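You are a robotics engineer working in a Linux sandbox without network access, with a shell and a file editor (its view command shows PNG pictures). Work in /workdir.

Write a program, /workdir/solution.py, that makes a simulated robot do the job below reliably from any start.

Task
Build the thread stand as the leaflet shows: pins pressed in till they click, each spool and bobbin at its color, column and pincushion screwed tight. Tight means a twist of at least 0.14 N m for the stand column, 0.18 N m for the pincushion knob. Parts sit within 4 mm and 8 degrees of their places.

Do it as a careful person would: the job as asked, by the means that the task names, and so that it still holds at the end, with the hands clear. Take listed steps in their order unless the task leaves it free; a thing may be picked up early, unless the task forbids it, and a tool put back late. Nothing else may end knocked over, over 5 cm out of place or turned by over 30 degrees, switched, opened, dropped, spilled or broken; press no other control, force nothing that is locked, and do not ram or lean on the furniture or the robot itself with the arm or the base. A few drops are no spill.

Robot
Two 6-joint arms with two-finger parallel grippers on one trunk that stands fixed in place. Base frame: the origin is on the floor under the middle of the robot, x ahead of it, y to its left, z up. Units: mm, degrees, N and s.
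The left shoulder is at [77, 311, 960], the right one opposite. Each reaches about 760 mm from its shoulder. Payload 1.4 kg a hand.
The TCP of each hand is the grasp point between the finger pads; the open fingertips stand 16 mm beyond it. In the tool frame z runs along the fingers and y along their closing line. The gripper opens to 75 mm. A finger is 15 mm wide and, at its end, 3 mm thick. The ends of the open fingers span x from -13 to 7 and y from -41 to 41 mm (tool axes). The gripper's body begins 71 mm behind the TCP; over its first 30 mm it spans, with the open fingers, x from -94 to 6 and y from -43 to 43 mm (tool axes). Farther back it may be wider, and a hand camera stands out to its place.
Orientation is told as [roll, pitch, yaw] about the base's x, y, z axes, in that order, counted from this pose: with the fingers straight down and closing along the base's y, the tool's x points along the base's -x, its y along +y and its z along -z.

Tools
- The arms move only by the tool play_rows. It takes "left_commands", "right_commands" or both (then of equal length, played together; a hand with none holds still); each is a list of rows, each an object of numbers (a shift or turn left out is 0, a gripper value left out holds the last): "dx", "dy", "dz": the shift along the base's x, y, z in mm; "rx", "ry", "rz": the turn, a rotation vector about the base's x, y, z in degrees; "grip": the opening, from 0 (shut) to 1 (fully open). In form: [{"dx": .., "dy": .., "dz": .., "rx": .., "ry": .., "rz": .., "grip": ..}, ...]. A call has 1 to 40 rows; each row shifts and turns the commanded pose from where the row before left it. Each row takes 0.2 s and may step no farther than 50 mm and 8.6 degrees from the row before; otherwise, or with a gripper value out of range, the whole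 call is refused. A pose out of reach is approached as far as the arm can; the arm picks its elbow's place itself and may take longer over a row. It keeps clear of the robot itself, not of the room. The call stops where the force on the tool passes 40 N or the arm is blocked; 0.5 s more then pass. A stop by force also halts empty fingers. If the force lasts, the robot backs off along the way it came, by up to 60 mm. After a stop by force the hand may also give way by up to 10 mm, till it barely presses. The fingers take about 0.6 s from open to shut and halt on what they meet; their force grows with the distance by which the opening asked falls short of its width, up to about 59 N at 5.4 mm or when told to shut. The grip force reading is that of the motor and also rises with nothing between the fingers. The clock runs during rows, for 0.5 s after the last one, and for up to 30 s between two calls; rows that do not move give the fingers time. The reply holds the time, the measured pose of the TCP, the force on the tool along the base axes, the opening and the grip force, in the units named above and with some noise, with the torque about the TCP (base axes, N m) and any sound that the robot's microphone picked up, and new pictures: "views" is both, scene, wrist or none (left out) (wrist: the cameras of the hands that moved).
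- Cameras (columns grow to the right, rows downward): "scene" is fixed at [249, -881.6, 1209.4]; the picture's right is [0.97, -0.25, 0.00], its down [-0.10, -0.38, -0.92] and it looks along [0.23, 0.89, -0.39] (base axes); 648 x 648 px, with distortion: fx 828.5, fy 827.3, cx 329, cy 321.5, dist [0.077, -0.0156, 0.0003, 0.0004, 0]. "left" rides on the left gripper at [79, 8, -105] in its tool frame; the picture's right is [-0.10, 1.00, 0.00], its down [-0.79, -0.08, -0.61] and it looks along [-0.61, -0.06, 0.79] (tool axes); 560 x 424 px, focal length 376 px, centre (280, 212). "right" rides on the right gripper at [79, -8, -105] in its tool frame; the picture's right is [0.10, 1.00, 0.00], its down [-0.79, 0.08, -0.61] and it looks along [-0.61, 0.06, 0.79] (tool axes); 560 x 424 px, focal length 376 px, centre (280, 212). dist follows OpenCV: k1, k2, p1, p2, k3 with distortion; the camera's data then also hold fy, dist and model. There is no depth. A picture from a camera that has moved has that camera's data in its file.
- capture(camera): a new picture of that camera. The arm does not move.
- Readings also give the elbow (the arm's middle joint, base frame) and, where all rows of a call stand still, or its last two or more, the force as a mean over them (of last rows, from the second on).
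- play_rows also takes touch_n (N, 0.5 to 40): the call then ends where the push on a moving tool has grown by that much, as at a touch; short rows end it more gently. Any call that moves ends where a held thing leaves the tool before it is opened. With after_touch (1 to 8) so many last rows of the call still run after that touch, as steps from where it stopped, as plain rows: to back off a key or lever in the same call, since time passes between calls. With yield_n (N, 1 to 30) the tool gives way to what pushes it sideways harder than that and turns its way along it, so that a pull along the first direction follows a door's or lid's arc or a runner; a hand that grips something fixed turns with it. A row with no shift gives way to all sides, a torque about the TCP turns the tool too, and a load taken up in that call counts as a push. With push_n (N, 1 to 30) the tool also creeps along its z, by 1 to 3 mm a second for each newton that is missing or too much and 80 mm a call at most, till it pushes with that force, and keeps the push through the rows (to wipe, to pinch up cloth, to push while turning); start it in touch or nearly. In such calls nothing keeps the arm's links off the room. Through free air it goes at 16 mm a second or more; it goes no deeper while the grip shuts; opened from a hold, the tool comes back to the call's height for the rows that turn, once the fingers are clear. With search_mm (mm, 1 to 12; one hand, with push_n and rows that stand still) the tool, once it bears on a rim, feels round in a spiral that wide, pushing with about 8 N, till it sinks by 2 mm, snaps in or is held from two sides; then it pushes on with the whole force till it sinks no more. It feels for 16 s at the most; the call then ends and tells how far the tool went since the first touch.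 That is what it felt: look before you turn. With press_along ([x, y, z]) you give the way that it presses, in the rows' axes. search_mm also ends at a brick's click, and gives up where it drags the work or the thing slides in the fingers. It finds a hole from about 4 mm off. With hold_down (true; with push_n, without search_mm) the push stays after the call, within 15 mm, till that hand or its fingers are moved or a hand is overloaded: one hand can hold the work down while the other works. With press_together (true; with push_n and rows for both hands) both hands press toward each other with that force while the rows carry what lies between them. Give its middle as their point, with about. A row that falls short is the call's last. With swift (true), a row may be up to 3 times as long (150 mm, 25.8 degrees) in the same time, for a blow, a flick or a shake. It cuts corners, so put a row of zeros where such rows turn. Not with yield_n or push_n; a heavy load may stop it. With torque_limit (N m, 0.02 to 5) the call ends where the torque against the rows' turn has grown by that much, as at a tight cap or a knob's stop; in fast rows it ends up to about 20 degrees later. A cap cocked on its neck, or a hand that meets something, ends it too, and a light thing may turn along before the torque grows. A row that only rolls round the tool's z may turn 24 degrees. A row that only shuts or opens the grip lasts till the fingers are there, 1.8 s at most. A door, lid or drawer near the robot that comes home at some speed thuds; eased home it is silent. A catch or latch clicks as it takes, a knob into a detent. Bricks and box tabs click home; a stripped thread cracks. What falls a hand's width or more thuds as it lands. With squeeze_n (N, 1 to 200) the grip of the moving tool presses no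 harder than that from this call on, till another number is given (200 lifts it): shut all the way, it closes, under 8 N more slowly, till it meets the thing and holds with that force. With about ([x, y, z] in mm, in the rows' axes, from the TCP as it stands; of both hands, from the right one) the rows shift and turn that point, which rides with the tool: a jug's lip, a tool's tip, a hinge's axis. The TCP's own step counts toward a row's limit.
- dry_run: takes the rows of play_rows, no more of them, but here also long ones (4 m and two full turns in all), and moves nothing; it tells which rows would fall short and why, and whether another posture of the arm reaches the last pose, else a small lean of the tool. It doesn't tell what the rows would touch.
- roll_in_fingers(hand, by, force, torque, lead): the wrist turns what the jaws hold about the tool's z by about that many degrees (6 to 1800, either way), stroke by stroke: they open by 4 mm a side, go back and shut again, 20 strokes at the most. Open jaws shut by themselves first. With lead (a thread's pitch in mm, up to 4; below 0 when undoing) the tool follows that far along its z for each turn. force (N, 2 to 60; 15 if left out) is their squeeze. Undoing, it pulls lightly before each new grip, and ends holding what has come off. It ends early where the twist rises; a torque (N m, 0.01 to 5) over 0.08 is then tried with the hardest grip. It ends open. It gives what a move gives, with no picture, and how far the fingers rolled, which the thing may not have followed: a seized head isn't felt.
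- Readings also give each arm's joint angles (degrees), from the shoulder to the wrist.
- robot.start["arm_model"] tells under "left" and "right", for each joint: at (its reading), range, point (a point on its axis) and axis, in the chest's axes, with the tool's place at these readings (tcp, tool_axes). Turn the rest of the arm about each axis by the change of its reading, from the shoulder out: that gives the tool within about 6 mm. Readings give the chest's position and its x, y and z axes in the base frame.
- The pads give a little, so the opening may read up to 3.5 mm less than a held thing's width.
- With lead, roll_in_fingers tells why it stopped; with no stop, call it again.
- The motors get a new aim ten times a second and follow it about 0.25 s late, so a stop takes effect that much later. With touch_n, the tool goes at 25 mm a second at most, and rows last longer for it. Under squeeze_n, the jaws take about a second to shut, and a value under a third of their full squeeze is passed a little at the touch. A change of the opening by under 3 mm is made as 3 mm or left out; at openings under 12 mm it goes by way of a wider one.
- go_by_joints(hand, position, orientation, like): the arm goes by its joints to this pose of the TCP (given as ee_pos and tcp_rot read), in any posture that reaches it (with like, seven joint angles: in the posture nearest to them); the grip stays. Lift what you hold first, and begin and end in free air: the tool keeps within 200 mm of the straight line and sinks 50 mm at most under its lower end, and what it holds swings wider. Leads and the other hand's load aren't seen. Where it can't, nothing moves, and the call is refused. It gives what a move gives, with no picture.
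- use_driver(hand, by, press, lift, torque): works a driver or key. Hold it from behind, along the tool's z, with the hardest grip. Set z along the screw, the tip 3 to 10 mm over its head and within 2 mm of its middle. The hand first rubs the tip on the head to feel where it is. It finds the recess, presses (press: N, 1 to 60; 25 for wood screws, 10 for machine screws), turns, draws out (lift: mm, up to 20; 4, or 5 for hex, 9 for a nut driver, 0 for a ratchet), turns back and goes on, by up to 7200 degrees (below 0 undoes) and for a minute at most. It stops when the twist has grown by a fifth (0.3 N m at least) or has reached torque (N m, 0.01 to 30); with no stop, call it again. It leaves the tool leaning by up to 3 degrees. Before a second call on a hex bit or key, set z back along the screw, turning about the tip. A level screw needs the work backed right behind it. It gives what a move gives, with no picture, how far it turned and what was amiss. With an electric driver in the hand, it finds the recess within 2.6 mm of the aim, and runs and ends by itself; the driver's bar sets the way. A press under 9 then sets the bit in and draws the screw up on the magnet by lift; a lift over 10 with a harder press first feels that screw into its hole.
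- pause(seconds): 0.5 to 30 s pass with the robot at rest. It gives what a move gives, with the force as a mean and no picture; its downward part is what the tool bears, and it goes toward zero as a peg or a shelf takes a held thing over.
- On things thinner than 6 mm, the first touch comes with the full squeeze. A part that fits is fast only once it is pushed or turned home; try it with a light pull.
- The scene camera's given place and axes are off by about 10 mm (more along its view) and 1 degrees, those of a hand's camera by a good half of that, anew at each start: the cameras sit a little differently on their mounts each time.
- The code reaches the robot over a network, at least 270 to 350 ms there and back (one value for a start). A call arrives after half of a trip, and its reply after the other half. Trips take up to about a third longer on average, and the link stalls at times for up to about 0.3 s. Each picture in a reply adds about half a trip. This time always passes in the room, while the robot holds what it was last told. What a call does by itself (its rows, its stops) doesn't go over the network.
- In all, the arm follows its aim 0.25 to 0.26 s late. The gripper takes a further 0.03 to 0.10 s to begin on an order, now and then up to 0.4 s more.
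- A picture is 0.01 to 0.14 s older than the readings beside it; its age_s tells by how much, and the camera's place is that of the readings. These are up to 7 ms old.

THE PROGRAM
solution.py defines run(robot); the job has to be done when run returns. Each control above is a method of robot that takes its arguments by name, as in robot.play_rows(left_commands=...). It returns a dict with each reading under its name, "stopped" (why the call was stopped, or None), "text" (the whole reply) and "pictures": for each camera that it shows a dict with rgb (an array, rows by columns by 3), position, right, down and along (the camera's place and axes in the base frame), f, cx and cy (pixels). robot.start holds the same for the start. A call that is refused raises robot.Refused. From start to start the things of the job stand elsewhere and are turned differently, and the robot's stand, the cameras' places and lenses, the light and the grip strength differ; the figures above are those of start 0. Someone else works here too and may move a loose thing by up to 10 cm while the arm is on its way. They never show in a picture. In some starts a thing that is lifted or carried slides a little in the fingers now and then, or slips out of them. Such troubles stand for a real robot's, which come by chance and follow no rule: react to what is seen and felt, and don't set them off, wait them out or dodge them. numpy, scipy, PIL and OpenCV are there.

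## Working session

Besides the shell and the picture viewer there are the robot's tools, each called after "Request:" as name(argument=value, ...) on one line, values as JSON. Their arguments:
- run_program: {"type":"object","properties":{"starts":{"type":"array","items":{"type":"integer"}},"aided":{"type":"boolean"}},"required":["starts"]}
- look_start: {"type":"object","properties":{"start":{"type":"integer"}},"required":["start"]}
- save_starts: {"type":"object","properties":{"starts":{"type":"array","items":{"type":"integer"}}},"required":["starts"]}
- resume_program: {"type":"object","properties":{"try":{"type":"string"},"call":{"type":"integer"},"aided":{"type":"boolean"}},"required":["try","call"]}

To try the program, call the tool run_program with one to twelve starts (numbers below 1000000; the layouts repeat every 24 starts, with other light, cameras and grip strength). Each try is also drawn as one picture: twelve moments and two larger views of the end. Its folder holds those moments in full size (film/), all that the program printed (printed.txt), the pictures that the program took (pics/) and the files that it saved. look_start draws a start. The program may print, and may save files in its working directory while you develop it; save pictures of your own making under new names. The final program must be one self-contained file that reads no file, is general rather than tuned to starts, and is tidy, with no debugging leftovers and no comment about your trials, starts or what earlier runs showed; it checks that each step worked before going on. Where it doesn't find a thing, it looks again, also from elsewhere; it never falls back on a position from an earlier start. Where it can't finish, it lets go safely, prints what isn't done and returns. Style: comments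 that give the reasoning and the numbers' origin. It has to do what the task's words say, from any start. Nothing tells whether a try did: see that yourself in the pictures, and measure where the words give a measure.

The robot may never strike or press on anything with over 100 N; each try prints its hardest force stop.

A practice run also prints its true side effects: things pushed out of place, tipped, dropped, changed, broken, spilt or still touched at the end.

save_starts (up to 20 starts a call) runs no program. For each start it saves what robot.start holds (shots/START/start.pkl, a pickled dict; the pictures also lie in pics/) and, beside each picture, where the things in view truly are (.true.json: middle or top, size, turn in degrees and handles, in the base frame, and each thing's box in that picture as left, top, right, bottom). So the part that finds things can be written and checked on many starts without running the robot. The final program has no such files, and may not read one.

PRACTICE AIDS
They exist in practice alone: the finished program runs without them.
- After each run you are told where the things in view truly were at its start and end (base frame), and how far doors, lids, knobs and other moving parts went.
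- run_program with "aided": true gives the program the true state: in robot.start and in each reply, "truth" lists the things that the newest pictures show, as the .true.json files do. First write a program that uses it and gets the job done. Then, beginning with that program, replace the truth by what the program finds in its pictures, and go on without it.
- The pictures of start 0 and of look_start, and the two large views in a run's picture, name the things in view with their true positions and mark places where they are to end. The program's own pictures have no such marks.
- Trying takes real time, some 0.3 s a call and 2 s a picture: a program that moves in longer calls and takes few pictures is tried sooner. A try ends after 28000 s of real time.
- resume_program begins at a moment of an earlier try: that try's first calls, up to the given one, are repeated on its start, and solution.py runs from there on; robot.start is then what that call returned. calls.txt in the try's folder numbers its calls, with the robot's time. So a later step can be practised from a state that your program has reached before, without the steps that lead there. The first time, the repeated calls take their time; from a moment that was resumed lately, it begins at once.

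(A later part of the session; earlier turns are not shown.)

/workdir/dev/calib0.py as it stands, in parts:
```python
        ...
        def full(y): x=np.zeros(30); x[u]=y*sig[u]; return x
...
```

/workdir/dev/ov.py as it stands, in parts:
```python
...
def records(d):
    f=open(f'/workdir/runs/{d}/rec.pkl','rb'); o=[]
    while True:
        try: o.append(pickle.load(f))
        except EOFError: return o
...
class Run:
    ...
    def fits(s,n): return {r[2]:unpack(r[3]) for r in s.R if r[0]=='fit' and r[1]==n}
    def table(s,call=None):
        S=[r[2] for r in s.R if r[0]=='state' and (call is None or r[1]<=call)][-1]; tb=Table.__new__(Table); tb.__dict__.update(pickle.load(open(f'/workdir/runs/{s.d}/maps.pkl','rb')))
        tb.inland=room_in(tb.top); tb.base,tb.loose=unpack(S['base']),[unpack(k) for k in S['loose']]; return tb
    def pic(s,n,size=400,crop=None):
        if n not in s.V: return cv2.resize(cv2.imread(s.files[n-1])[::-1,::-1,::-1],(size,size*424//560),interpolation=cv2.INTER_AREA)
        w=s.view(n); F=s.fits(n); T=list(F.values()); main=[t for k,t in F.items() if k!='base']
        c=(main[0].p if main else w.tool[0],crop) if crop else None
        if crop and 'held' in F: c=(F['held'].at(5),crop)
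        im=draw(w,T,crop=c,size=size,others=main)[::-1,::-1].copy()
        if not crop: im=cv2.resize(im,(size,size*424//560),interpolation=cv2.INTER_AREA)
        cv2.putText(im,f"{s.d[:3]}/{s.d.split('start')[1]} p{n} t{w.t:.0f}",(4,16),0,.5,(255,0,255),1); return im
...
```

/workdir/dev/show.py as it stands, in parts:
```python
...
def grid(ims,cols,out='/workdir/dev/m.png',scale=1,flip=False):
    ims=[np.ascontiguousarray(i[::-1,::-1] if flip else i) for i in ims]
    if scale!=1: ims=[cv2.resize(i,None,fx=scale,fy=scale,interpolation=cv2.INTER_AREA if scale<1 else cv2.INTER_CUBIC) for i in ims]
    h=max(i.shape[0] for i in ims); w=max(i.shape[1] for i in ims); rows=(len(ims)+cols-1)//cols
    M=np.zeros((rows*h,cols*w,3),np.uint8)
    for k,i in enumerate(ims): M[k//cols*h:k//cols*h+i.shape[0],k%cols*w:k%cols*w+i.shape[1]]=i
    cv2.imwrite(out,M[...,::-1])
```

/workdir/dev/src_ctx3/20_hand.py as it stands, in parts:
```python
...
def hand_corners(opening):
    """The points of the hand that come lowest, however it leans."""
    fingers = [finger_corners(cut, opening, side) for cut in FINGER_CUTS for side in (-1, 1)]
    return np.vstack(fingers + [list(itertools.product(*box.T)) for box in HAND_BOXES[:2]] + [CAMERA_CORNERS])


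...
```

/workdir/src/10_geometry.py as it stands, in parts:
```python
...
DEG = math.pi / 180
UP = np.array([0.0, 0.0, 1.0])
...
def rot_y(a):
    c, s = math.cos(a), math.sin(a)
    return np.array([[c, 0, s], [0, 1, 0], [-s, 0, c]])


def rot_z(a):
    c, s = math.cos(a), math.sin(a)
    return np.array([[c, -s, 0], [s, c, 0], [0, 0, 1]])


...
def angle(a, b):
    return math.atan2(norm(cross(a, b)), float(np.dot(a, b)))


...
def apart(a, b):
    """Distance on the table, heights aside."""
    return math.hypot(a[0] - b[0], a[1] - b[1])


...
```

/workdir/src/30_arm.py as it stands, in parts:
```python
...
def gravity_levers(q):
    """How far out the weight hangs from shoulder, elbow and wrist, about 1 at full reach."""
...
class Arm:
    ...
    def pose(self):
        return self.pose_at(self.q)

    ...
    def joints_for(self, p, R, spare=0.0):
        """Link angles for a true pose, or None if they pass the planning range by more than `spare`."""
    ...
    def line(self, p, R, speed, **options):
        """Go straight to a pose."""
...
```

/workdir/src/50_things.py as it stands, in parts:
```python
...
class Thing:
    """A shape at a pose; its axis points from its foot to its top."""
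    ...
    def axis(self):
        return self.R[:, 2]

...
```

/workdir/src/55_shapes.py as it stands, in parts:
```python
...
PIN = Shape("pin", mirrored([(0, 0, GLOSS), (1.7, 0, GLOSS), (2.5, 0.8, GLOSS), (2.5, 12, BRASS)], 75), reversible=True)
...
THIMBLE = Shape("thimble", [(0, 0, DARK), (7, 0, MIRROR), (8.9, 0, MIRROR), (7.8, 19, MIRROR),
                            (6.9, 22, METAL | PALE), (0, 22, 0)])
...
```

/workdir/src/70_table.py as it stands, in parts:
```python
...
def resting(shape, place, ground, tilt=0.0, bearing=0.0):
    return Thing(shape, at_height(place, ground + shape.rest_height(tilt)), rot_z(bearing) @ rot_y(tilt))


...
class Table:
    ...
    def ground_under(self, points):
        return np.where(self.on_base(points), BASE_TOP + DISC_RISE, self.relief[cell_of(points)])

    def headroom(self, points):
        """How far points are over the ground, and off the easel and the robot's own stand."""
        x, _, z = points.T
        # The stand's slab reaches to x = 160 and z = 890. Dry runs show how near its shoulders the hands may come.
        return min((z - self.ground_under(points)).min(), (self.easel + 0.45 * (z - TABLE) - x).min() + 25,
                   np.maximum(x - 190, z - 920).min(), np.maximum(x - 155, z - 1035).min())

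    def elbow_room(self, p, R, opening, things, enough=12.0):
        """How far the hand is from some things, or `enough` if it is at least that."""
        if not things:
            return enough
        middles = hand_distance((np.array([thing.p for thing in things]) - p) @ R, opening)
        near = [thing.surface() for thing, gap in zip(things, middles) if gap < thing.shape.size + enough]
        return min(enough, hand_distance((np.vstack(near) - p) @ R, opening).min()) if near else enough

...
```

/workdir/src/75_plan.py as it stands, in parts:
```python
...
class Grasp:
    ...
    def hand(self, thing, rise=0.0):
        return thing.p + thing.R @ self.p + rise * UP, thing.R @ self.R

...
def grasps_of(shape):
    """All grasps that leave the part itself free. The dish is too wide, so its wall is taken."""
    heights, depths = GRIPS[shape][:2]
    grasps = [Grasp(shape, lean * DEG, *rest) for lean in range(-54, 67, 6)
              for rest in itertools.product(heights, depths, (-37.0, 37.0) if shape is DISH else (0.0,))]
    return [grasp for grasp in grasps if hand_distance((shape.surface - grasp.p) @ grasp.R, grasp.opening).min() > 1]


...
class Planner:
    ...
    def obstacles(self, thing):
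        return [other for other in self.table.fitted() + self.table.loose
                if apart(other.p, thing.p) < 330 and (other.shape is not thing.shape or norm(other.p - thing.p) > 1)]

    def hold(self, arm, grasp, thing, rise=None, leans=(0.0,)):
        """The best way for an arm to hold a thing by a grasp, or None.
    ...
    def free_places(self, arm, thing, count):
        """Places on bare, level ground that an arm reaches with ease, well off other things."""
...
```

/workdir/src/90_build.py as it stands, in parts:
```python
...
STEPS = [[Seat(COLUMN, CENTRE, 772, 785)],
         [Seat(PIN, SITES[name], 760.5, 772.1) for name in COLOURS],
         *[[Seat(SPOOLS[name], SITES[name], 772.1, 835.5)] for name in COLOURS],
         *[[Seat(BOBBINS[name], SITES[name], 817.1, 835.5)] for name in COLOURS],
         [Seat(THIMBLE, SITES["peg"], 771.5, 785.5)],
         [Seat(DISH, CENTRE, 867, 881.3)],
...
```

```bash
cd /workdir; grep -H END runs/03[0-2]*/out.txt; cat > dev/sends.py <<'E'
"""sends.py run c0 c1: joint-level records"""
from ov import *
r=Run(sys.argv[1]); np.set_printoptions(precision=2,suppress=True,linewidth=220)
for x in r.R:
    if x[0]=='send' and int(sys.argv[2])<=x[1]<=int(sys.argv[3]):
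        a=r.arms[x[3]]; a.command,a.motors=x[4],x[5]
        print(x[1],x[3][0],x[9][:6],'p',a.pose()[0].round(1),'q',(x[5]/DEG).round(1),'lead',((x[4]-x[5])/DEG).round(1),'L2',(x[6][:,1]/DEG).round(1),'F',np.round(x[7]).astype(int))
E
cd dev; python sends.py 032_start1 146 156; python sends.py 032_start1 700 712;  python sends.py 032_start1 462 473
```

```text
runs/030_start3/out.txt: 580 c249 p64 END real 590 cpu 38
runs/031_start1/out.txt: 244 c83 p43 END real 263 cpu 36
runs/031_start3/out.txt:1516 c665 p200 END real 2134 cpu 82
runs/031_start4/out.txt:2703 c1065 p468 END real 2736 cpu 138
runs/031_start9/out.txt: 906 c422 p115 END real 1062 cpu 52
runs/032_start1/out.txt:1918 c942 p209 END real 2214 cpu 114
runs/032_start14/out.txt:1578 c810 p198 END real 1848 cpu 102
runs/032_start21/out.txt:1589 c789 p210 END real 1921 cpu 114
runs/032_start33/out.txt: 248 c57 p35 END real 550 cpu 61
runs/032_start4/out.txt:1845 c890 p199 END real 2245 cpu 103
runs/032_start8/out.txt:1881 c954 p211 END real 2839 cpu 119
runs/032_start9/out.txt:1611 c835 p203 END real 1828 cpu 94
146 l follow p [434.   37.6 867. ] q [-32.7  45.6  65.6  66.9   6.9 -62.4] lead [ 0.3 -2.  -0.3 -1.6 -0.6 -0.8] L2 [-1.7  1.3] F [ 0  0 -3]
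147 l settle p [432.7  38.5 865.5] q [-32.7  45.7  65.8  67.    6.9 -62.4] lead [ 0.2  1.2  1.2 -1.1 -0.3 -0.6] L2 [-1.7  1.3] F [-1  1  1]
149 l follow p [429.1  41.1 865.6] q [-39.2  45.2  66.6  67.3  -3.3  63. ] lead [-0.3 -0.3  1.7 -0.1 -1.6  1.3] L2 [-1.7  1.3] F [ 1 -1  1]
150 l relax p [427.   41.4 866.1] q [-39.2  45.1  66.6  67.8  -3.6  63.5] lead [-0.2 -0.2  0.9 -0.6 -0.1  0. ] L2 [-1.7  1.3] F [-1  0  1]
152 l follow p [431.2  42.1 862.4] q [-32.5  45.9  66.2  67.2   7.2 -61.5] lead [ 0.2 -2.1  1.8 -0.1  0.7 -1.7] L2 [-1.7  1.3] F [ 4 -4 -1]
153 l follow p [421.4  41.6 861.5] q [-33.5  43.5  70.6  64.9   7.3 -62.6] lead [-0.5 -2.2  1.8 -1.8  0.7 -1.2] L2 [-1.7  1.3] F [ 5 -3 -1]
154 l settle p [421.4  41.6 861.6] q [-33.5  43.5  70.6  65.    7.3 -62.6] lead [-0.2 -1.9  1.  -1.1  0.5 -0.6] L2 [-1.9  1.3] F [ 3 -2  0]
155 l settle p [421.4  41.6 861.7] q [-33.5  43.5  70.6  65.    7.3 -62.6] lead [-0.2 -2.   1.  -1.1  0.5 -0.6] L2 [-1.9  1.3] F [ 2 -2  0]
156 l settle p [421.4  41.5 861.9] q [-33.5  43.4  70.7  64.9   7.2 -62.6] lead [-0.2 -2.1  0.8 -1.   0.5 -0.6] L2 [-1.9  1.3] F [ 2 -2 -1]
700 r view p [412.2  41.3 914.5] q [43.7 45.2 55.9 63.7  0.9  4. ] lead [-0.3  2.8 -1.6  0.5 -0.3 -0.1] L2 [-0.9  1.7] F [-4 -3  1]
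701 r follow p [413.3  40.8 915.1] q [43.5 45.  56.  63.6  1.1  4. ] lead [-0.1 -1.4 -1.6  0.6 -0.5 -0. ] L2 [-0.9  1.7] F [ 1  2 -1]
702 r follow p [405.2  42.6 916.1] q [44.7 44.8 56.  64.7  1.   4. ] lead [ 0.6 -1.6 -2.4  1.4 -1.  -0. ] L2 [-0.9  1.7] F [ 0 -1 -2]
703 r settle p [405.4  43.5 916.3] q [44.8 44.8 55.9 64.7  1.2  4. ] lead [ 0.3 -0.8 -2.2 -0.8  0.7 -0.1] L2 [-0.9  1.7] F [ 0 -1 -2]
704 r settle p [407.3  45.  916.5] q [44.4 44.9 55.8 64.2  1.2  4. ] lead [-0.1 -1.1 -2.2 -0.5  0.7  0.1] L2 [-0.9  1.7] F [ 0 -1 -2]
705 r settle p [407.8  45.1 917.1] q [44.5 44.8 55.8 64.1  1.2  4. ] lead [-0.  -1.1 -2.2  0.   0.8 -0.1] L2 [-0.9  1.7] F [ 2  2 -1]
706 r settle p [408.2  45.5 917.6] q [44.4 44.8 55.7 64.1  1.2  4. ] lead [-0.1 -1.3 -2.1 -0.1  0.8  0. ] L2 [-0.9  1.7] F [ 0  0 -2]
707 r settle p [408.1  45.  917.8] q [44.4 44.9 55.5 64.3  1.3  3.9] lead [-0.  -1.5 -1.3  1.2  0.8  0.1] L2 [-0.9  1.7] F [ 2  2 -1]
708 r settle p [407.8  45.4 919.6] q [44.4 44.7 55.5 64.3  1.5  4. ] lead [-0.1 -1.3 -1.5  0.9  0.7  0.9] L2 [-0.9  1.7] F [ 3  2 -1]
709 r settle p [407.9  45.3 919.4] q [44.4 44.6 55.6 64.2  1.4  3.9] lead [-0.1 -0.2 -1.6  1.   0.4  0.7] L2 [-0.9  1.7] F [3 3 0]
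710 r settle p [407.5  45.7 919.4] q [44.4 44.7 55.6 64.2  1.4  4.1] lead [-0.1 -0.3 -1.5  0.9  0.9  0.9] L2 [-0.9  1.7] F [-2 -1 -2]
711 r view p [407.5  45.7 919.5] q [44.4 44.7 55.6 64.2  1.4  4.1] lead [-0.1 -0.3 -1.4  0.9  0.9  0.9] L2 [-0.9  1.7] F [ 0  0 -1]
712 r sink p [406.8  46.3 919.3] q [44.5 44.8 55.5 64.3  1.5  4.1] lead [-0.1  2.6 -1.4  0.8  0.8  0.9] L2 [-0.9  1.7] F [ 0 -1  2]
462 r follow p [457.3  39.1 814.2] q [40.3 62.1 47.1 60.6 -8.  40.1] lead [-0.4  2.3 -0.9  0.1  0.8 -0.3] L2 [-1.2  1.6] F [1 0 1]
463 r settle p [460.1  41.3 814.6] q [40.2 62.2 47.  59.9 -8.1 40.2] lead [-0.3  1.7 -2.1 -0.5  0.4 -0.1] L2 [-1.2  1.6] F [-4 -4  0]
464 r settle p [464.1  44.3 815. ] q [40.2 62.  47.3 58.4 -8.  40.1] lead [-0.3  2.  -1.8  0.6  0.4 -0. ] L2 [-1.2  1.6] F [0 0 1]
465 r settle p [457.6  37.9 806.4] q [40.2 62.  49.3 58.4 -8.1 40.1] lead [-0.3  1.9 -0.9  1.4  0.4 -0.1] L2 [-1.2  1.6] F [0 1 0]
466 r settle p [459.1  39.1 806.8] q [40.1 61.9 49.  58.3 -8.  40.1] lead [-0.3 -1.8 -2.  -0.6  0.3 -0.2] L2 [-1.2  1.6] F [ 1  1 -2]
467 r settle p [460.2  39.5 809.6] q [40.2 61.4 49.3 57.9 -8.  40.1] lead [-0.1 -1.4 -2.4  0.   0.4 -0. ] L2 [-1.2  1.6] F [ 2  1 -2]
468 r settle p [460.4  39.7 809.5] q [40.2 61.5 49.2 57.9 -8.  40.1] lead [-0.1 -0.6 -2.1 -0.3  0.4 -0.1] L2 [-1.2  1.6] F [ 0  0 -1]
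469 r settle p [461.5  41.  809.4] q [40.2 61.5 49.2 57.5 -8.  40.1] lead [-0.1 -0.5 -1.4  0.1  0.3 -0.1] L2 [-1.2  1.6] F [3 3 0]
470 r settle p [458.3  37.3 805.9] q [40.1 61.3 50.5 57.4 -8.  40.1] lead [-0.1 -1.3 -0.6  1.5  0.4  0. ] L2 [-1.2  1.6] F [ 4  5 -1]
471 r settle p [459.1  39.6 806.6] q [40.5 61.3 50.3 57.1 -7.9 40.2] lead [ 0.6 -1.6 -2.1 -0.6  0.5 -0.2] L2 [-1.2  1.6] F [ 0  0 -1]
472 r settle p [459.7  40.5 808.5] q [40.2 61.1 50.2 57.  -7.9 40.2] lead [-0.4 -1.6 -2.   1.2  0.4 -0.1] L2 [-1.2  1.6] F [ 1  1 -2]
473 r view p [459.9  40.5 808.8] q [40.2 61.2 50.1 57.1 -7.9 40.2] lead [-0.3 -1.6 -1.8  1.1  0.4 -0. ] L2 [-1.2  1.6] F [ 1  1 -2]
```

```bash
cd /workdir; f() { grep -v "refit\|swing.*push 4\|  close\|height pinc\|height col\|d \[-\?0. \+-\?0. " | cut -c1-140; }; awk '$1>=200 && $1<=470' runs/032_start4/out.txt | grep -v "  base\|  held" | f | head -60; echo ...; grep -n "p8[3-7] " runs/032_start4/out.txt | f | head -30
```

```text
 216 c47 p33   settle 0.9 in 3
 239 c54 p35 ===== column
 254 c57 p37 inspect column [ 392.3 -385.3  814.9] -> column [ 392.7 -385.4  813.3] t0 s0.63 e120 cpu1
 254 c57 p37 route right lean18 d0 az-14 c0.0 -> right lean18 d0 az43 c0.0 [367.4 -18.  826.5] t0 SEAT cpu1
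 265 c62 p39   settle 0.5 in 1
 276 c67 p41   settle 1.0 in 1
 283 c71 p41   sink 18.4: [ -0.8  -0.4 -12.2] in 4 F [-2.1 -1.7  2. ]
 284 c72 p42   depth 0.1 
 284 c72 p42   bears column 0.1
 301 c84 p43   settle 0.5 in 10
 306 c88 p44   settle 0.5 in 3
 311 c92 p45   settle 0.5 in 3
 320 c97 p46   sink 9.7: [ 1.   1.4 -5.2] in 4 F [-3.5 -2.7  3. ]
 321 c98 p47   depth 0.1 
 337 c110 p48   settle 0.8 in 10
 352 c121 p49   settle 0.8 in 10
 357 c125 p50   settle 0.5 in 3
 365 c130 p51   sink 10.7: [ 0.5  1.8 -5.5] in 4 F [-3.4 -3.5  2.2]
 366 c131 p52   depth 0.1 
 383 c143 p53   settle 2.2 in 10
 397 c154 p54   settle 0.6 in 10
 411 c165 p55   settle 1.0 in 10
 419 c170 p56   sink 7.3: [ 0.5  0.7 -3.1] in 4 F [-3.2 -4.1  1.3]
 420 c171 p57   depth 0.1 
 437 c183 p58   settle 0.7 in 10
 450 c193 p59   settle 0.5 in 9
 464 c204 p60   settle 0.7 in 10
...
189: 789 c360 p83   settle 0.9 in 1
191: 793 c362 p84   held d [-1.5  0.1  0.5] turn [-0.2 -2.9  0.1] s0.85 e36 w 3.6
192: 796 c363 p85 ! sight_base the base is not where it was
193: 796 c363 p85 ! insert the base is not where it was
194: 796 c363 p85 ! advance the base is not where it was
196: 801 c364 p86   held d [ 0.2 -0.1 -0.8] turn [ 0.   0.5 -0. ] s0.94 e37 w 3.6
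197: 807 c367 p86   sink 4.6: [-1.4  0.1 -4. ] in 2 F [-1.6 -2.2  5.6]
198: 812 c370 p87 put pin [ 406.  -301.2  795.5] t0 s0.00 e0
199: 812 c370 p87 ===== pin
```

```bash
cd /workdir; f() { grep -v "refit\|swing.*push 4\|  close\|height pinc\|height col\|d \[-\?0. \+-\?0. " | cut -c1-140; }; grep "p9[4-6] " runs/032_start9/out.txt | grep -v "  base" | f | head -30; echo; sed -n '/===== thimble/,/p176/p' runs/032_start21/out.txt | f | head -60; grep "push 12 tw\|push 4 tw" runs/032_start9/out.txt | tail -5;  grep "push 12 tw\|push 4 tw" runs/032_start21/out.txt | tail -5
```

```text
 847 c399 p94   held d [-0.1 -0.   0. ] turn [-0.1 -0.3  0. ] s0.84 e36 w 3.8
 857 c405 p94   sink 8.7: [-2.1 -0.8 -8.1] in 6 F [-2.3 -0.4  5.2]
 858 c406 p95   held d [ 0.   0.  -0.1] turn [-0.1  0.1  0. ] s0.83 e35 w 3.8
 858 c406 p95   depth 2.2 bel 769.2 true 771.0 t0
 858 c406 p95 inserted pin
 860 c407 p95     push 3 [0.4 0.3 9.2] [ 0.1  0.  -0.1] F [ 0.6 -0.4 11.3]
 861 c408 p95     push 6 [0.  0.3 8.1] [ 0.3 -0.1 -0. ] F [ 2.   1.3 14.9]
 862 c409 p95     push 9 [-0.6  0.7  7.3] [ 0.2 -0.   0.1] F [-0.7 -1.5 13.6]
 864 c410 p95     push 12 [-1.   0.9  6.5] [ 0.2 -0.   0.1] F [ 1.5  0.9 19.1]
 865 c411 p95     push 15 [-1.4  0.9  5.3] [ 0.2 -0.   0.1] F [-0.5  0.2 20.5]
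 866 c412 p95     push 18 [-2.4  0.9  4.6] [0.2 0.2 0.2] F [-1.6 -0.9 22.5]
 867 c413 p95     push 21 [-4.1 -0.1  2.4] [-0.   0.4  0.2] F [-0.9  0.  25.6]
 868 c414 p95     push 24 [-5.7 -1.2 -2.9] [-0.3  1.   0.2] F [-0.4  1.3 28. ]
 870 c415 p95 STOP stopped in row 2 (right hand): the arm was blocked; the commanded pose is now the measured one
 871 c416 p95 ! send the right arm was stopped: stopped in row 2 (right hand): the arm was blocked; the commanded pose is now the measured o
 871 c416 p95 ! press the right arm was stopped: stopped in row 2 (right hand): the arm was blocked; the commanded pose is now the measured 
 871 c416 p95 ! advance the right arm was stopped: stopped in row 2 (right hand): the arm was blocked; the commanded pose is now the measure

1245 c612 p161 ===== thimble
1259 c615 p163 inspect thimble [ 445.4 -180.3  769.1] -> thimble [ 447.9 -178.5  768.2] t1 s0.77 e90 cpu0
1259 c615 p163 route right lean24 d10 az17 c0.0 -> right lean24 d10 az31 c0.1 [343.8 -38.8 782.5] t0 SEAT cpu1
1276 c625 p165   settle 1.6 in 6
1281 c627 p166   held d [-0.6  0.   1.3] turn [-0.2 -0.5  0.1] s0.77 e29 w 16.1
1284 c628 p167   base [387.1   0.7 762.6] d [0.5 1.2 1.1] yaw-0.3 s0.59 e227
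1284 c628 p167   held d [ 0.  -0.  -0.1] turn [-0.1  0.1  0.1] s0.68 e26 w 16.1
1284 c628 p167   base [387.1   0.7 762.6] d [ 0.  -0.   1.1] yaw+0.0 s0.59 e226
1286 c629 p168   held d [-0.2 -0.1  0. ] turn [ 0.2 -0.7 -0.1] s0.67 e25 w 16.1
1286 c629 p168   base [387.3   0.3 762. ] d [ 0.1 -0.4  0.5] yaw-0.1 s0.60 e196
1298 c639 p168   settle 0.6 in 10
1299 c640 p169   held d [-0.1  0.   0.2] turn [-0.   0.2  0. ] s0.70 e27 w 16.1
1299 c640 p169   base [388.2   0.1 762.6] d [ 0.9 -0.2  1.1] yaw-0.0 s0.60 e189
1303 c643 p169   settle 0.2 in 3
1304 c644 p170   held d [ 0.1  0.  -0.1] turn [ 0.  0. -0.] s0.71 e27 w 16.1
1304 c644 p170   base [388.3   0.6 762.6] d [0.1 0.6 1.1] yaw+0.0 s0.59 e188
1313 c649 p170   sink 11.5: [-2.8 -1.9 -8.5] in 5 F [-1.2 -1.9  3.5]
1314 c650 p171   held d [0.5 0.5 0.3] turn [ 2.2 -2.5 -0.9] s0.69 e27 w 16.1
1314 c650 p171   base [387.8   0.1 762. ] d [-0.5 -0.5  0.5] yaw+0.1 s0.63 e166
1314 c650 p171   depth 4.6 bel 781.4 true 782.0 t10
1314 c650 p171 inserted thimble
1317 c652 p171   sink 10.3: [ 0.   0.2 -1.3] in 2 F [-2.3 -2.3  2.4]
1322 c655 p172   base [388.5   0.  762.2] d [ 0.7 -0.1  0.7] yaw+0.0 s0.59 e257
1322 c655 p172 height thimble None
1326 c656 p173   base [388.3  -0.  762.1] d [-0.2 -0.1  0.6] yaw+0.1 s0.61 e278
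1326 c656 p173 height thimble None
1331 c657 p174   base [387.8   0.2 762.4] d [-0.5  0.2  0.9] yaw-0.0 s0.57 e217
1331 c657 p174 height thimble None
1338 c658 p175   base [388.    0.1 761.3] d [ 0.2 -0.2 -0.2] yaw-0.2 s0.64 e331
1338 c658 p175 height thimble None
1348 c660 p176   base [388.2   0.9 762.2] d [0.2 0.8 0.7] yaw+0.5 s0.60 e334
1348 c660 p176 ===== thimble
1379 c667 p182 inspect thimble [ 328.6 -144.8  766.7] -> None cpu1
1388 c669 p184 inspect thimble [328.9 -37.2 780.7] -> thimble [330.2 -41.8 779.3] t92 s0.76 e88 cpu1
1388 c669 p184 ! route there is no way to bring the thimble to its place
1388 c669 p184 ! advance there is no way to bring the thimble to its place
Trouble: there is no way to bring the thimble to its place
1388 c669 p184 ===== thimble
1394 c671 p186 inspect thimble [330.2 -41.8 779.3] -> thimble [330.4 -41.3 779.2] t92 s0.76 e87 cpu1
1394 c671 p186 ! route there is no way to bring the thimble to its place
1394 c671 p186 ! advance there is no way to bring the thimble to its place
Trouble: there is no way to bring the thimble to its place
1394 c671 p186 GAVE UP thimble
1394 c671 p186 ===== dish
1401 c673 p188 inspect dish [ 307.7 -209.3  764.4] -> dish [ 306.6 -209.5  764.4] t10 s0.90 e502 cpu0
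1401 c673 p188 route right lean6 d11 az37 c0.0 -> right lean6 d11 az19 c0.4 [388.2   0.9 874.2] t0 SEAT cpu0
1410 c677 p190   settle 0.8 in 0
1414 c679 p191   held d [ 1.2 -0.1  1.4] turn [ 2.4  1.2 -0.3] s0.88 e184 w 3.8
1418 c680 p192   base [388.1   0.7 762.1] d [-0.  -0.2  0.6] yaw-0.2 s0.64 e194
1418 c680 p192   held d [ 0.  -0.1  0.1] turn [ 0.1  0.1 -0. ] s0.89 e186 w 3.8
1420 c681 p193   base [387.2   0.5 762. ] d [-0.9 -0.2  0.5] yaw+0.0 s0.64 e189
1429 c688 p193   settle 0.4 in 7
1430 c689 p194   held d [ 0.  -0.   0.1] turn [ 0.2  0.1 -0. ] s0.88 e184 w 3.8
1430 c689 p194   base [387.2   0.6 762.5] d [-0.   0.1  1. ] yaw+0.0 s0.65 e190
1440 c695 p194   sink 12.0: [ 0.4 -0.5 -7.9] in 6 F [-0.7 -3.1  3.6]
1441 c696 p195   held d [ 0.1  0.2 -1.9] turn [-2.6 -0.2  0.3] s0.88 e182 w 3.8
1441 c696 p195   base [387.    0.4 761.8] d [-0.3 -0.3  0.3] yaw+0.0 s0.65 e192
1441 c696 p195   depth 1.2 bel 880.5 true 879.0 t1
1441 c696 p195   bears dish 1.2
1445 c698 p196   held d [-0.6  0.   2.4] turn [ 2.2  0.6 -0.3] s0.90 e187 w 3.8
 562 c220 p58   swing -99 push 4 twist 0.08 F [ 2.3 -3.8  3. ]
 564 c221 p58   swing -132 push 4 twist 0.20 F [ 5.  -3.9  4.6]
 583 c231 p59   swing -33 push 4 twist 0.37 F [-3.9  3.4  4.9]
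 584 c232 p59   swing -33 push 12 twist 0.35 F [-1.7  1.3 11.7]
 586 c233 p59   swing -36 push 12 twist 0.65 F [-2.5  2.8 10.5]
 539 c205 p59   swing -99 push 4 twist 0.06 F [ 3.7 -2.1  3.3]
 541 c206 p59   swing -132 push 4 twist 0.18 F [ 3.1 -3.7  3.8]
 559 c216 p60   swing -33 push 4 twist 0.31 F [-2.8  3.6  5.3]
 561 c217 p60   swing -33 push 12 twist 0.36 F [-1.1  2.5 12.9]
 562 c218 p60   swing -36 push 12 twist 0.69 F [-1.5  1.8 12.4]
```

```bash
cd /workdir; grep -h "push 3 " runs/032*/out.txt | awk '{print $8,$9,$10}' | tr -d '[]' | awk '{printf "%s ",$NF}'; grep -h -B3 "push 3 " runs/032*/out.txt | grep -o "push 3 \[[^]]*\]" | tr '\n' ' '; echo; grep -H "inspect thimble\|inspect pin .*t[89][0-9]" runs/032_start{4,9}/out.txt | cut -c1-170; cd dev; python - <<'E'
from ov import *
r=Run('032_start4'); r2=Run('032_start21')
grid([r.pic(85,420),r.pic(187,420),r.pic(146,420),r2.pic(170,420,30),r2.pic(171,420,30),r2.pic(172,420)],3)
E
```

```text
0.1 -0.2 0.6 0.5 -1. 0.4 0.1 0.5 -0.6 -0.2 -0.1 0.2 0.3 0.2 0.2 -0.2 0.6 0.1 0.4 0.3 push 3 [0.1 0.4 3.4] push 3 [0.3 0.1 3.7] push 3 [-5.7  3.6 -9.6] push 3 [-5.7  3.7 -9.9] push 3 [-2.   1.4 -1. ] push 3 [-1.3  1.4 -1.2] push 3 [0.6 0.4 1.8] push 3 [1.7 2.5 3.3] push 3 [ 1.7 -0.8  4.8] push 3 [-0.1 -0.3  3. ] push 3 [-0.2 -1.6  4.6] push 3 [-0.5 -0.5  4.6] push 3 [-0.3  0.2 -2.4] push 3 [-0.6  0.8  2.9] push 3 [-0.8 -0.5  2.3] push 3 [-0.2 -0.   2.9] push 3 [-0.5  0.5  2.6] push 3 [0.4 0.3 9.2] push 3 [0.7 1.5 4.6] push 3 [-0.1  0.1  8.7] 
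runs/032_start4/out.txt: 914 c427 p103 inspect pin [ 406.  -301.2  795.5] -> pin [ 423.2 -303.   760.5] t90 s0.86 e116 cpu1
runs/032_start4/out.txt: 920 c429 p105 inspect pin [ 423.2 -303.   760.5] -> pin [ 426.  -303.3  761.2] t90 s0.86 e137 cpu0
runs/032_start4/out.txt: 926 c431 p107 inspect pin [ 426.  -303.3  761.2] -> pin [ 425.6 -303.9  760.9] t90 s0.85 e134 cpu0
runs/032_start4/out.txt:1237 c624 p146 inspect thimble [ 508.7 -409.7  760.5] -> thimble [ 509.4 -412.   758.9] t85 s0.57 e58 cpu0
runs/032_start4/out.txt:1243 c626 p148 inspect thimble [ 509.4 -412.   758.9] -> thimble [ 508.3 -412.3  760.1] t86 s0.61 e65 cpu0
runs/032_start4/out.txt:1249 c628 p150 inspect thimble [ 508.3 -412.3  760.1] -> thimble [ 511.5 -412.8  759. ] t84 s0.55 e56 cpu0
runs/032_start9/out.txt:1455 c755 p179 inspect thimble [ 337.2 -188.5  757.7] -> thimble [ 336.3 -192.3  757.5] t90 s0.63 e66 cpu1
runs/032_start9/out.txt:1462 c757 p181 inspect thimble [ 336.3 -192.3  757.5] -> thimble [ 335.5 -192.1  759.1] t88 s0.62 e64 cpu0
runs/032_start9/out.txt:1468 c759 p183 inspect thimble [ 335.5 -192.1  759.1] -> thimble [ 335.5 -195.   757.6] t91 s0.52 e54 cpu0
```

View /workdir/dev/m.png

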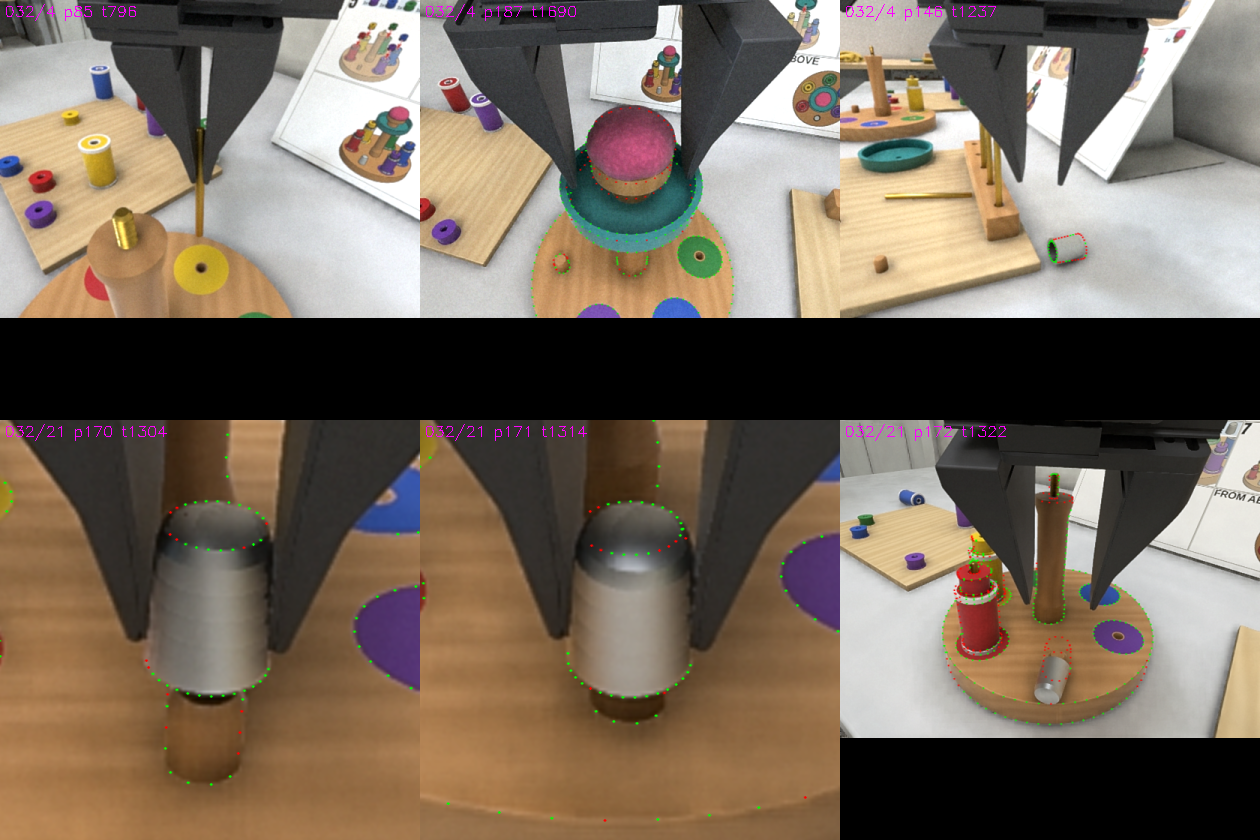

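```bash
cd /workdir/dev; cat > j1.py <<'E'
from ov import *
import pickle
out=[]
for s in (1,4,8,9,14,21):
    R=records(f'032_start{s}'); last={}
    for x in R:
        if x[0]!='send': continue
        h=x[3]
        if h in last: out.append((s,h,x[9],x[1],last[h][5],x[4],x[5],x[6],last[h][4],x[1]-last[h][1]))
        last[h]=x
pickle.dump(out,open('sends.pkl','wb'))
W,H=300,230; ims=[]
for s,h in((1,'right'),(4,'right'),(9,'right'),(14,'right')):
  for j in(1,2,3,4):
    im=np.full((H,W,3),255,np.uint8); P=lambda a,b:(int(W/2+a*W/8),int(H/2-b*H/4))
    for a in range(-3,4): cv2.line(im,P(a,-2),P(a,2),(200,200,200)); cv2.line(im,P(-4,a),P(4,a),(200,200,200))
    for o in out:
        if o[:2]==(s,h) and o[2]=='settle':
            g=gravity_levers(o[4])[min(j-1,2)]; t=np.clip((gravity_levers(o[4])[0]-.7)/.5,0,1)
            cv2.circle(im,P((o[5][j]-o[4][j])/DEG,(o[6][j]-o[4][j])/DEG),2,(int(255*t),0,int(255*(1-t))),-1)
    cv2.putText(im,f's{s} j{j+1}',(4,14),0,.5,(0,0,0)); ims.append(im)
grid(ims,4)
E
python j1.py
```

```text
(no output)
```

View /workdir/dev/m.png

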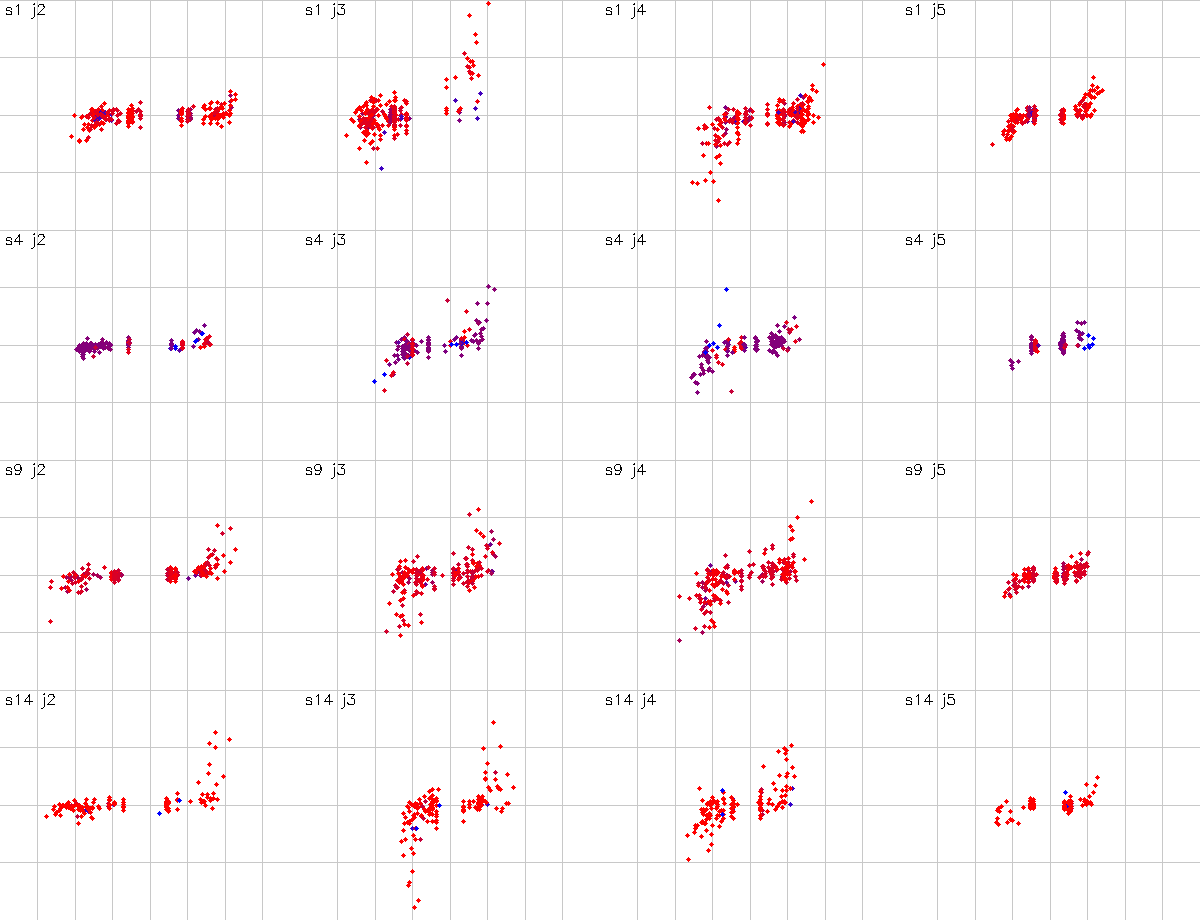

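```bash
cd /workdir; grep -h -B6 -A9 "push 3 \[-0.1  0.1  8.7" runs/032*/out.txt | grep -v "  base" | cut -c1-120; grep -h "depth" runs/032*/out.txt | grep "bel 7[67]" | awk '{printf "%s/%s/%s ", $5,$7,$9}'; echo; grep -h -A1 "heard snap" runs/032*/out.txt | grep push | sed 's/.*push//' | awk '{printf "%s:%s ",$1,$NF}'; echo; sed -n '/===== yellow bobbin/,/===== thimble/p' runs/032_start21/out.txt | grep -v "  base\|  held" | cut -c1-150 | head -24
```

```text
1122 c573 p131   held d [-0.4 -0.  -0.3] turn [-0.5 -0.5  0.2] s0.60 e25 w 3.6
1122 c573 p131   depth 2.2 bel 769.9 true 770.0 t1
1122 c573 p131   held d [-0. -0.  0.] turn [-0.1 -0.   0. ] s0.60 e25 w 3.6
1122 c573 p131 inserted pin
1124 c574 p131     push 3 [-0.1  0.1  8.7] [-0.   0.3 -0.1] F [ 1.1  1.1 12.9]
1125 c575 p131     push 6 [-0.6  0.2  8. ] [-0.   0.3  0. ] F [-0.4  0.5 15.1]
1126 c576 p131     push 9 [-1.1  0.8  7.4] [-0.   0.1  0. ] F [ 0.7  0.4 17.7]
1128 c577 p131     push 12 [-1.6  0.4  6.3] [0.  0.2 0.1] F [-0.6  0.1 21. ]
1129 c578 p131 heard snap
1129 c578 p131     push 15 [-1.9  0.2 -5.6] [-0.3  0.5  0.1] F [-0.4  1.4 18.9]
1129 c578 p131 press True 5 F [-0.4  1.4 18.9]
1134 c581 p132 height pin -0.4
1134 c581 p132 checked pin -0.4 looks 0
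1.8/770.6/772.0 3.7/769.2/769.0 1.5/770.6/772.0 3.4/769.0/769.0 6.0/779.3/780.0 2.0/769.9/772.0 4.2/768.2/769.0 1.1/770.1/772.0 1.0/769.8/771.0 3.3/768.1/768.0 4.4/767.4/772.0 1.0/770.5/772.0 0.7/770.6/771.0 0.6/770.6/772.0 2.2/768.9/769.0 8.5/777.3/778.0 1.4/771.1/772.0 1.8/770.6/771.0 1.5/771.7/772.0 1.4/771.1/770.0 2.2/771.0/772.0 1.5/771.4/771.0 2.0/769.8/772.0 2.7/769.6/770.0 3.6/769.4/772.0 0.2/772.7/772.0 3.1/769.8/769.0 2.4/770.4/772.0 2.7/770.7/769.0 0.7/771.2/772.0 3.8/768.8/769.0 6.9/779.0/780.0 2.3/769.4/772.0 1.0/770.7/771.0 0.3/771.6/772.0 1.9/769.9/771.0 3.1/768.9/772.0 2.2/769.2/771.0 -0.5/772.2/772.0 0.5/771.4/772.0 0.5/770.7/772.0 4.3/767.4/768.0 3.2/769.5/772.0 2.2/769.9/770.0 
12:14.3] 9:13.2] 9:10.6] 9:13.1] 9:] 9:12.8] 12:14.8] 9:12.7] 3:8.6] 12:16.7] 6:] 12:15.9] 6:12.1] 12:13.8] 15:18.9] 
1067 c507 p133 ===== yellow bobbin
1074 c509 p135 inspect yellow bobbin [439.8 301.6 764. ] -> yellow bobbin [438.8 302.5 764.4] t0 s0.77 e163 cpu1
1074 c509 p135 route left lean12 d12 az0 c0.0 -> left lean12 d12 az-50 c1.6 [375.5  56.2 822.9] t0 SEAT cpu1
1080 c511 p136   refit 1 d [-0.4 -1.2  1.2] s0.73 e90
1080 c511 p136   refit 3 d [-0.4 -1.2  1.2] s0.76 e255
1082 c512 p137   refit 1 d [ 1.2 -3.8  0.4] s0.05 e7
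1082 c512 p137 ! advance the yellow bobbin is not where it was
Trouble: the yellow bobbin is not where it was
1085 c513 p138 ===== yellow bobbin
1090 c515 p140 inspect yellow bobbin [438.8 302.5 764.4] -> None cpu1
1112 c521 p146 inspect yellow bobbin [381.9 256.2 763.9] -> yellow bobbin [380.8 255.8 764.9] t0 s0.75 e163 cpu1
1112 c521 p146 route left lean18 d12 az-8 c0.0 -> left lean18 d12 az-38 c1.6 [375.5  56.2 822.9] t0 SEAT cpu1
1117 c523 p147   refit 1 d [-1.3 -0.6  1.1] s0.72 e91
1117 c523 p147   refit 3 d [-1.  -0.7  0.8] s0.74 e250
1119 c524 p148   refit 1 d [-0.9  2.1  0.5] s0.73 e101
1119 c524 p148   refit 4 d [-0.4  2.   0.1] s0.74 e354
1121 c525 p148   settle 1.1 in 0
1123 c526 p148   close 19.4 14.7
1145 c539 p151   settle 0.8 in 10
1160 c550 p152   settle 1.2 in 10
1174 c561 p153   settle 0.9 in 10
1180 c564 p154   sink 11.6: [-1.2 -0.  -2.7] in 2 F [-1.2  1.2  5.2]
1181 c565 p155   depth -1.6 bel 836.8 true 835.0 t0
1181 c565 p155   bears yellow bobbin -1.6
```

```bash
cd /workdir/dev; cat > p1.py <<'E'
from ov import *
SEATS=[x for s in STEPS for x in s]
def setup(run,call,n,shape):
    r=Run(run); tb=r.table(call); t=r.fits(n)['inspect']; old=min((x for x in tb.loose if x.shape is shape),key=lambda x:apart(x.p,t.p),default=None)
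    if old is not None: tb.loose.remove(old)
    tb.loose.append(t); return Planner(list(r.arms.values()),tb),t
CASES=[('032_start4',626,146,THIMBLE),('032_start9',757,179,THIMBLE),('032_start21',669,184,THIMBLE),('032_start4',429,103,PIN)]
if __name__=='__main__':
  for c in CASES:
    P,t=setup(*c); print(c[0],t.p,t.axis,'ground',P.table.ground_under(t.p[None]),'grasps',len(grasps_of(t.shape)),min(g.lean for g in grasps_of(t.shape))/DEG,max(g.lean for g in grasps_of(t.shape))/DEG)
    for a in P.arms:
        print(a.side,'pick',[(round(g.lean/DEG),g.pad[2],round(h.cost,1)) for g in grasps_of(t.shape) if (h:=P.hold(a,g,t))])
    a=P.arms[1]; pl=P.free_places(a,t,3); print(pl)
    if t.shape is THIMBLE: print('put',[(round(g.lean/DEG),g.pad[2]) for g in grasps_of(t.shape) if P.hold(a,g,resting(t.shape,pl[0],pl[0][2]),leans=np.array([-15,0,15])*DEG)])
E
python p1.py | sed 's/np.float64//g' | cut -c1-700
```

```text
032_start4 [ 509.44 -411.98  758.92] [-1.    0.    0.08] ground [750.] grasps 63 -54.0 66.0
left pick []
right pick []
[array([ 379., -492.,  750.]), array([ 433., -378.,  758.]), array([ 388., -120.,  750.])]
put [(-54, (5.0)), (-54, (10.0)), (-54, (12.0)), (-48, (5.0)), (-48, (10.0)), (-48, (12.0)), (-42, (5.0)), (-42, (10.0)), (-42, (12.0)), (-36, (5.0)), (-36, (10.0)), (-36, (12.0)), (-30, (5.0)), (-30, (10.0)), (-30, (12.0)), (-24, (5.0)), (-24, (10.0)), (-24, (12.0)), (-18, (5.0)), (-18, (10.0)), (-18, (12.0)), (-12, (5.0)), (-12, (10.0)), (-12, (12.0)), (-6, (5.0)), (-6, (10.0)), (-6, (12.0)), (0, (5.0)), (0, (10.0)), (0, (12.0)), (6, (5.0)), (6, (10.0)), (6, (12.0)), (12, (5.0)), (12, (10.0)), (12, (12.0)), (18, (5.0)), (18, (10.0)), (18, (12.0)), (24, (5.0)), (24, (10.0)), (24, (12.0)), (30, (5.0)), (30, (10.0)), (30, (12.0)), (36, (5.0)), (36, (10.0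)), (36, (12.0)), (42, (5.0)), (42, (10
032_start9 [ 336.35 -192.3   757.45] [-1.   -0.06 -0.01] ground [750.] grasps 63 -54.0 66.0
left pick []
right pick []
[array([ 436., -306.,  758.]), array([ 352., -534.,  750.]), array([ 403., -147.,  750.])]
put [(-54, (5.0)), (-54, (10.0)), (-54, (12.0)), (-48, (5.0)), (-48, (10.0)), (-48, (12.0)), (-42, (5.0)), (-42, (10.0)), (-42, (12.0)), (-36, (5.0)), (-36, (10.0)), (-36, (12.0)), (-30, (5.0)), (-30, (10.0)), (-30, (12.0)), (-24, (5.0)), (-24, (10.0)), (-24, (12.0)), (-18, (5.0)), (-18, (10.0)), (-18, (12.0)), (-12, (5.0)), (-12, (10.0)), (-12, (12.0)), (-6, (5.0)), (-6, (10.0)), (-6, (12.0)), (0, (5.0)), (0, (10.0)), (0, (12.0)), (6, (5.0)), (6, (10.0)), (6, (12.0)), (12, (5.0)), (12, (10.0)), (12, (12.0)), (18, (5.0)), (18, (10.0)), (18, (12.0)), (24, (5.0)), (24, (10.0)), (24, (12.0)), (30, (5.0)), (30, (10.0)), (30, (12.0)), (36, (5.0)), (36, (10.0)), (36, (12.0)), (42, (5.0)), (42, (10
032_start21 [330.19 -41.81 779.34] [-0.92 -0.39 -0.03] ground [772.1] grasps 63 -54.0 66.0
left pick []
right pick []
[array([ 415., -180.,  758.]), array([ 421., -270.,  758.]), array([ 397., -465.,  750.])]
put [(-54, (5.0)), (-54, (10.0)), (-54, (12.0)), (-48, (5.0)), (-48, (10.0)), (-48, (12.0)), (-42, (5.0)), (-42, (10.0)), (-42, (12.0)), (-36, (5.0)), (-36, (10.0)), (-36, (12.0)), (-30, (5.0)), (-30, (10.0)), (-30, (12.0)), (-24, (5.0)), (-24, (10.0)), (-24, (12.0)), (-18, (5.0)), (-18, (10.0)), (-18, (12.0)), (-12, (5.0)), (-12, (10.0)), (-12, (12.0)), (-6, (5.0)), (-6, (10.0)), (-6, (12.0)), (0, (5.0)), (0, (10.0)), (0, (12.0)), (6, (5.0)), (6, (10.0)), (6, (12.0)), (12, (5.0)), (12, (10.0)), (12, (12.0)), (18, (5.0)), (18, (10.0)), (18, (12.0)), (24, (5.0)), (24, (10.0)), (24, (12.0)), (30, (5.0)), (30, (10.0)), (30, (12.0)), (36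, (5.0)), (36, (10.0)), (36, (12.0)), (42, (5.0)), (42, (10
032_start4 [ 423.18 -303.04  760.54] [-0.95  0.31 -0.  ] ground [758.] grasps 42 -54.0 66.0
left pick []
right pick []
[array([ 409., -300.,  758.]), array([ 370., -474.,  750.]), array([ 433., -540.,  750.])]
```

```bash
cd /workdir/dev; cat > p2.py <<'E'
from p1 import *
for c in CASES:
    P,t=setup(*c); a=P.arms[1]; print(c[0]); tilt=angle(t.axis,UP); F=rot_z(math.atan2(*t.axis[1::-1]))@rot_y(tilt)
    for g in grasps_of(t.shape):
        if round(g.lean/DEG) not in(-54,-42,48,66) or g.pad[2]<12: continue
        for spin in(0,180):
            s=Thing(t.shape,t.p,F@rot_z(spin*DEG)); p,R=g.hand(s)
            if R[2,2]>-.25: continue
            C=p+hand_corners(g.opening)@R.T; q=a.joints_for(p,R,spare=2)
            print(' ',round(g.lean/DEG),spin,'low %.1f %.1f'%(P.table.headroom(C[:32]),P.table.headroom(C[32:])),'q',None if q is None else (q/DEG).round(),'room %.1f'%P.table.elbow_room(p,R,g.opening,P.obstacles(t)))
E
python p2.py
```

```text
032_start4
  -54 180 low 2.6 25.0 q [-15.  37. 109.  -1.   7. -10.] room -5.1
  -42 180 low 1.8 17.1 q [-16.  34. 123. -24.  10.  -9.] room -2.1
  48 0 low -2.2 6.0 q [-19.  37. 134. -32.  11. 168.] room -1.6
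  66 0 low 3.3 36.2 q [-17.  35. 118.   4.   4. 167.] room -5.4
032_start9
  -54 180 low 0.7 -18.8 q [ 28.  13. 155. -26. -14.  18.] room 12.0
  -42 180 low 0.3 -34.0 q [ 32.  18. 165. -53. -21.  18.] room 12.0
  48 0 low 0.4 -100.3 q [  41.   41.  171.  -72.  -24. -152.] room 12.0
  66 0 low 1.3 -47.0 q [  34.   16.  162.  -23.  -12. -154.] room 12.0
032_start21
  -54 180 low 0.3 -20.1 q [ 50.  20. 137. -12. -16.  19.] room 11.0
  -42 180 low -0.0 -44.9 q [ 53.  21. 147. -35. -23.  18.] room 11.3
  48 0 low 0.1 -104.4 q [  59.   32.  155.  -46.  -24. -156.] room 11.7
  66 0 low 0.9 -54.0 q [  54.   21.  143.   -7.  -13. -155.] room 11.7
032_start4
  -54 180 low -3.5 44.2 q [  7.  17. 146. -21. -15.  24.] room 12.0
  -42 180 low -4.0 18.9 q [ 10.  19. 156. -45. -21.  23.] room 12.0
  48 0 low -3.8 -33.4 q [  17.   34.  163.  -59.  -23. -150.] room 12.0
  66 0 low -2.7 17.9 q [  11.   18.  152.  -17.  -12. -150.] room 12.0
```

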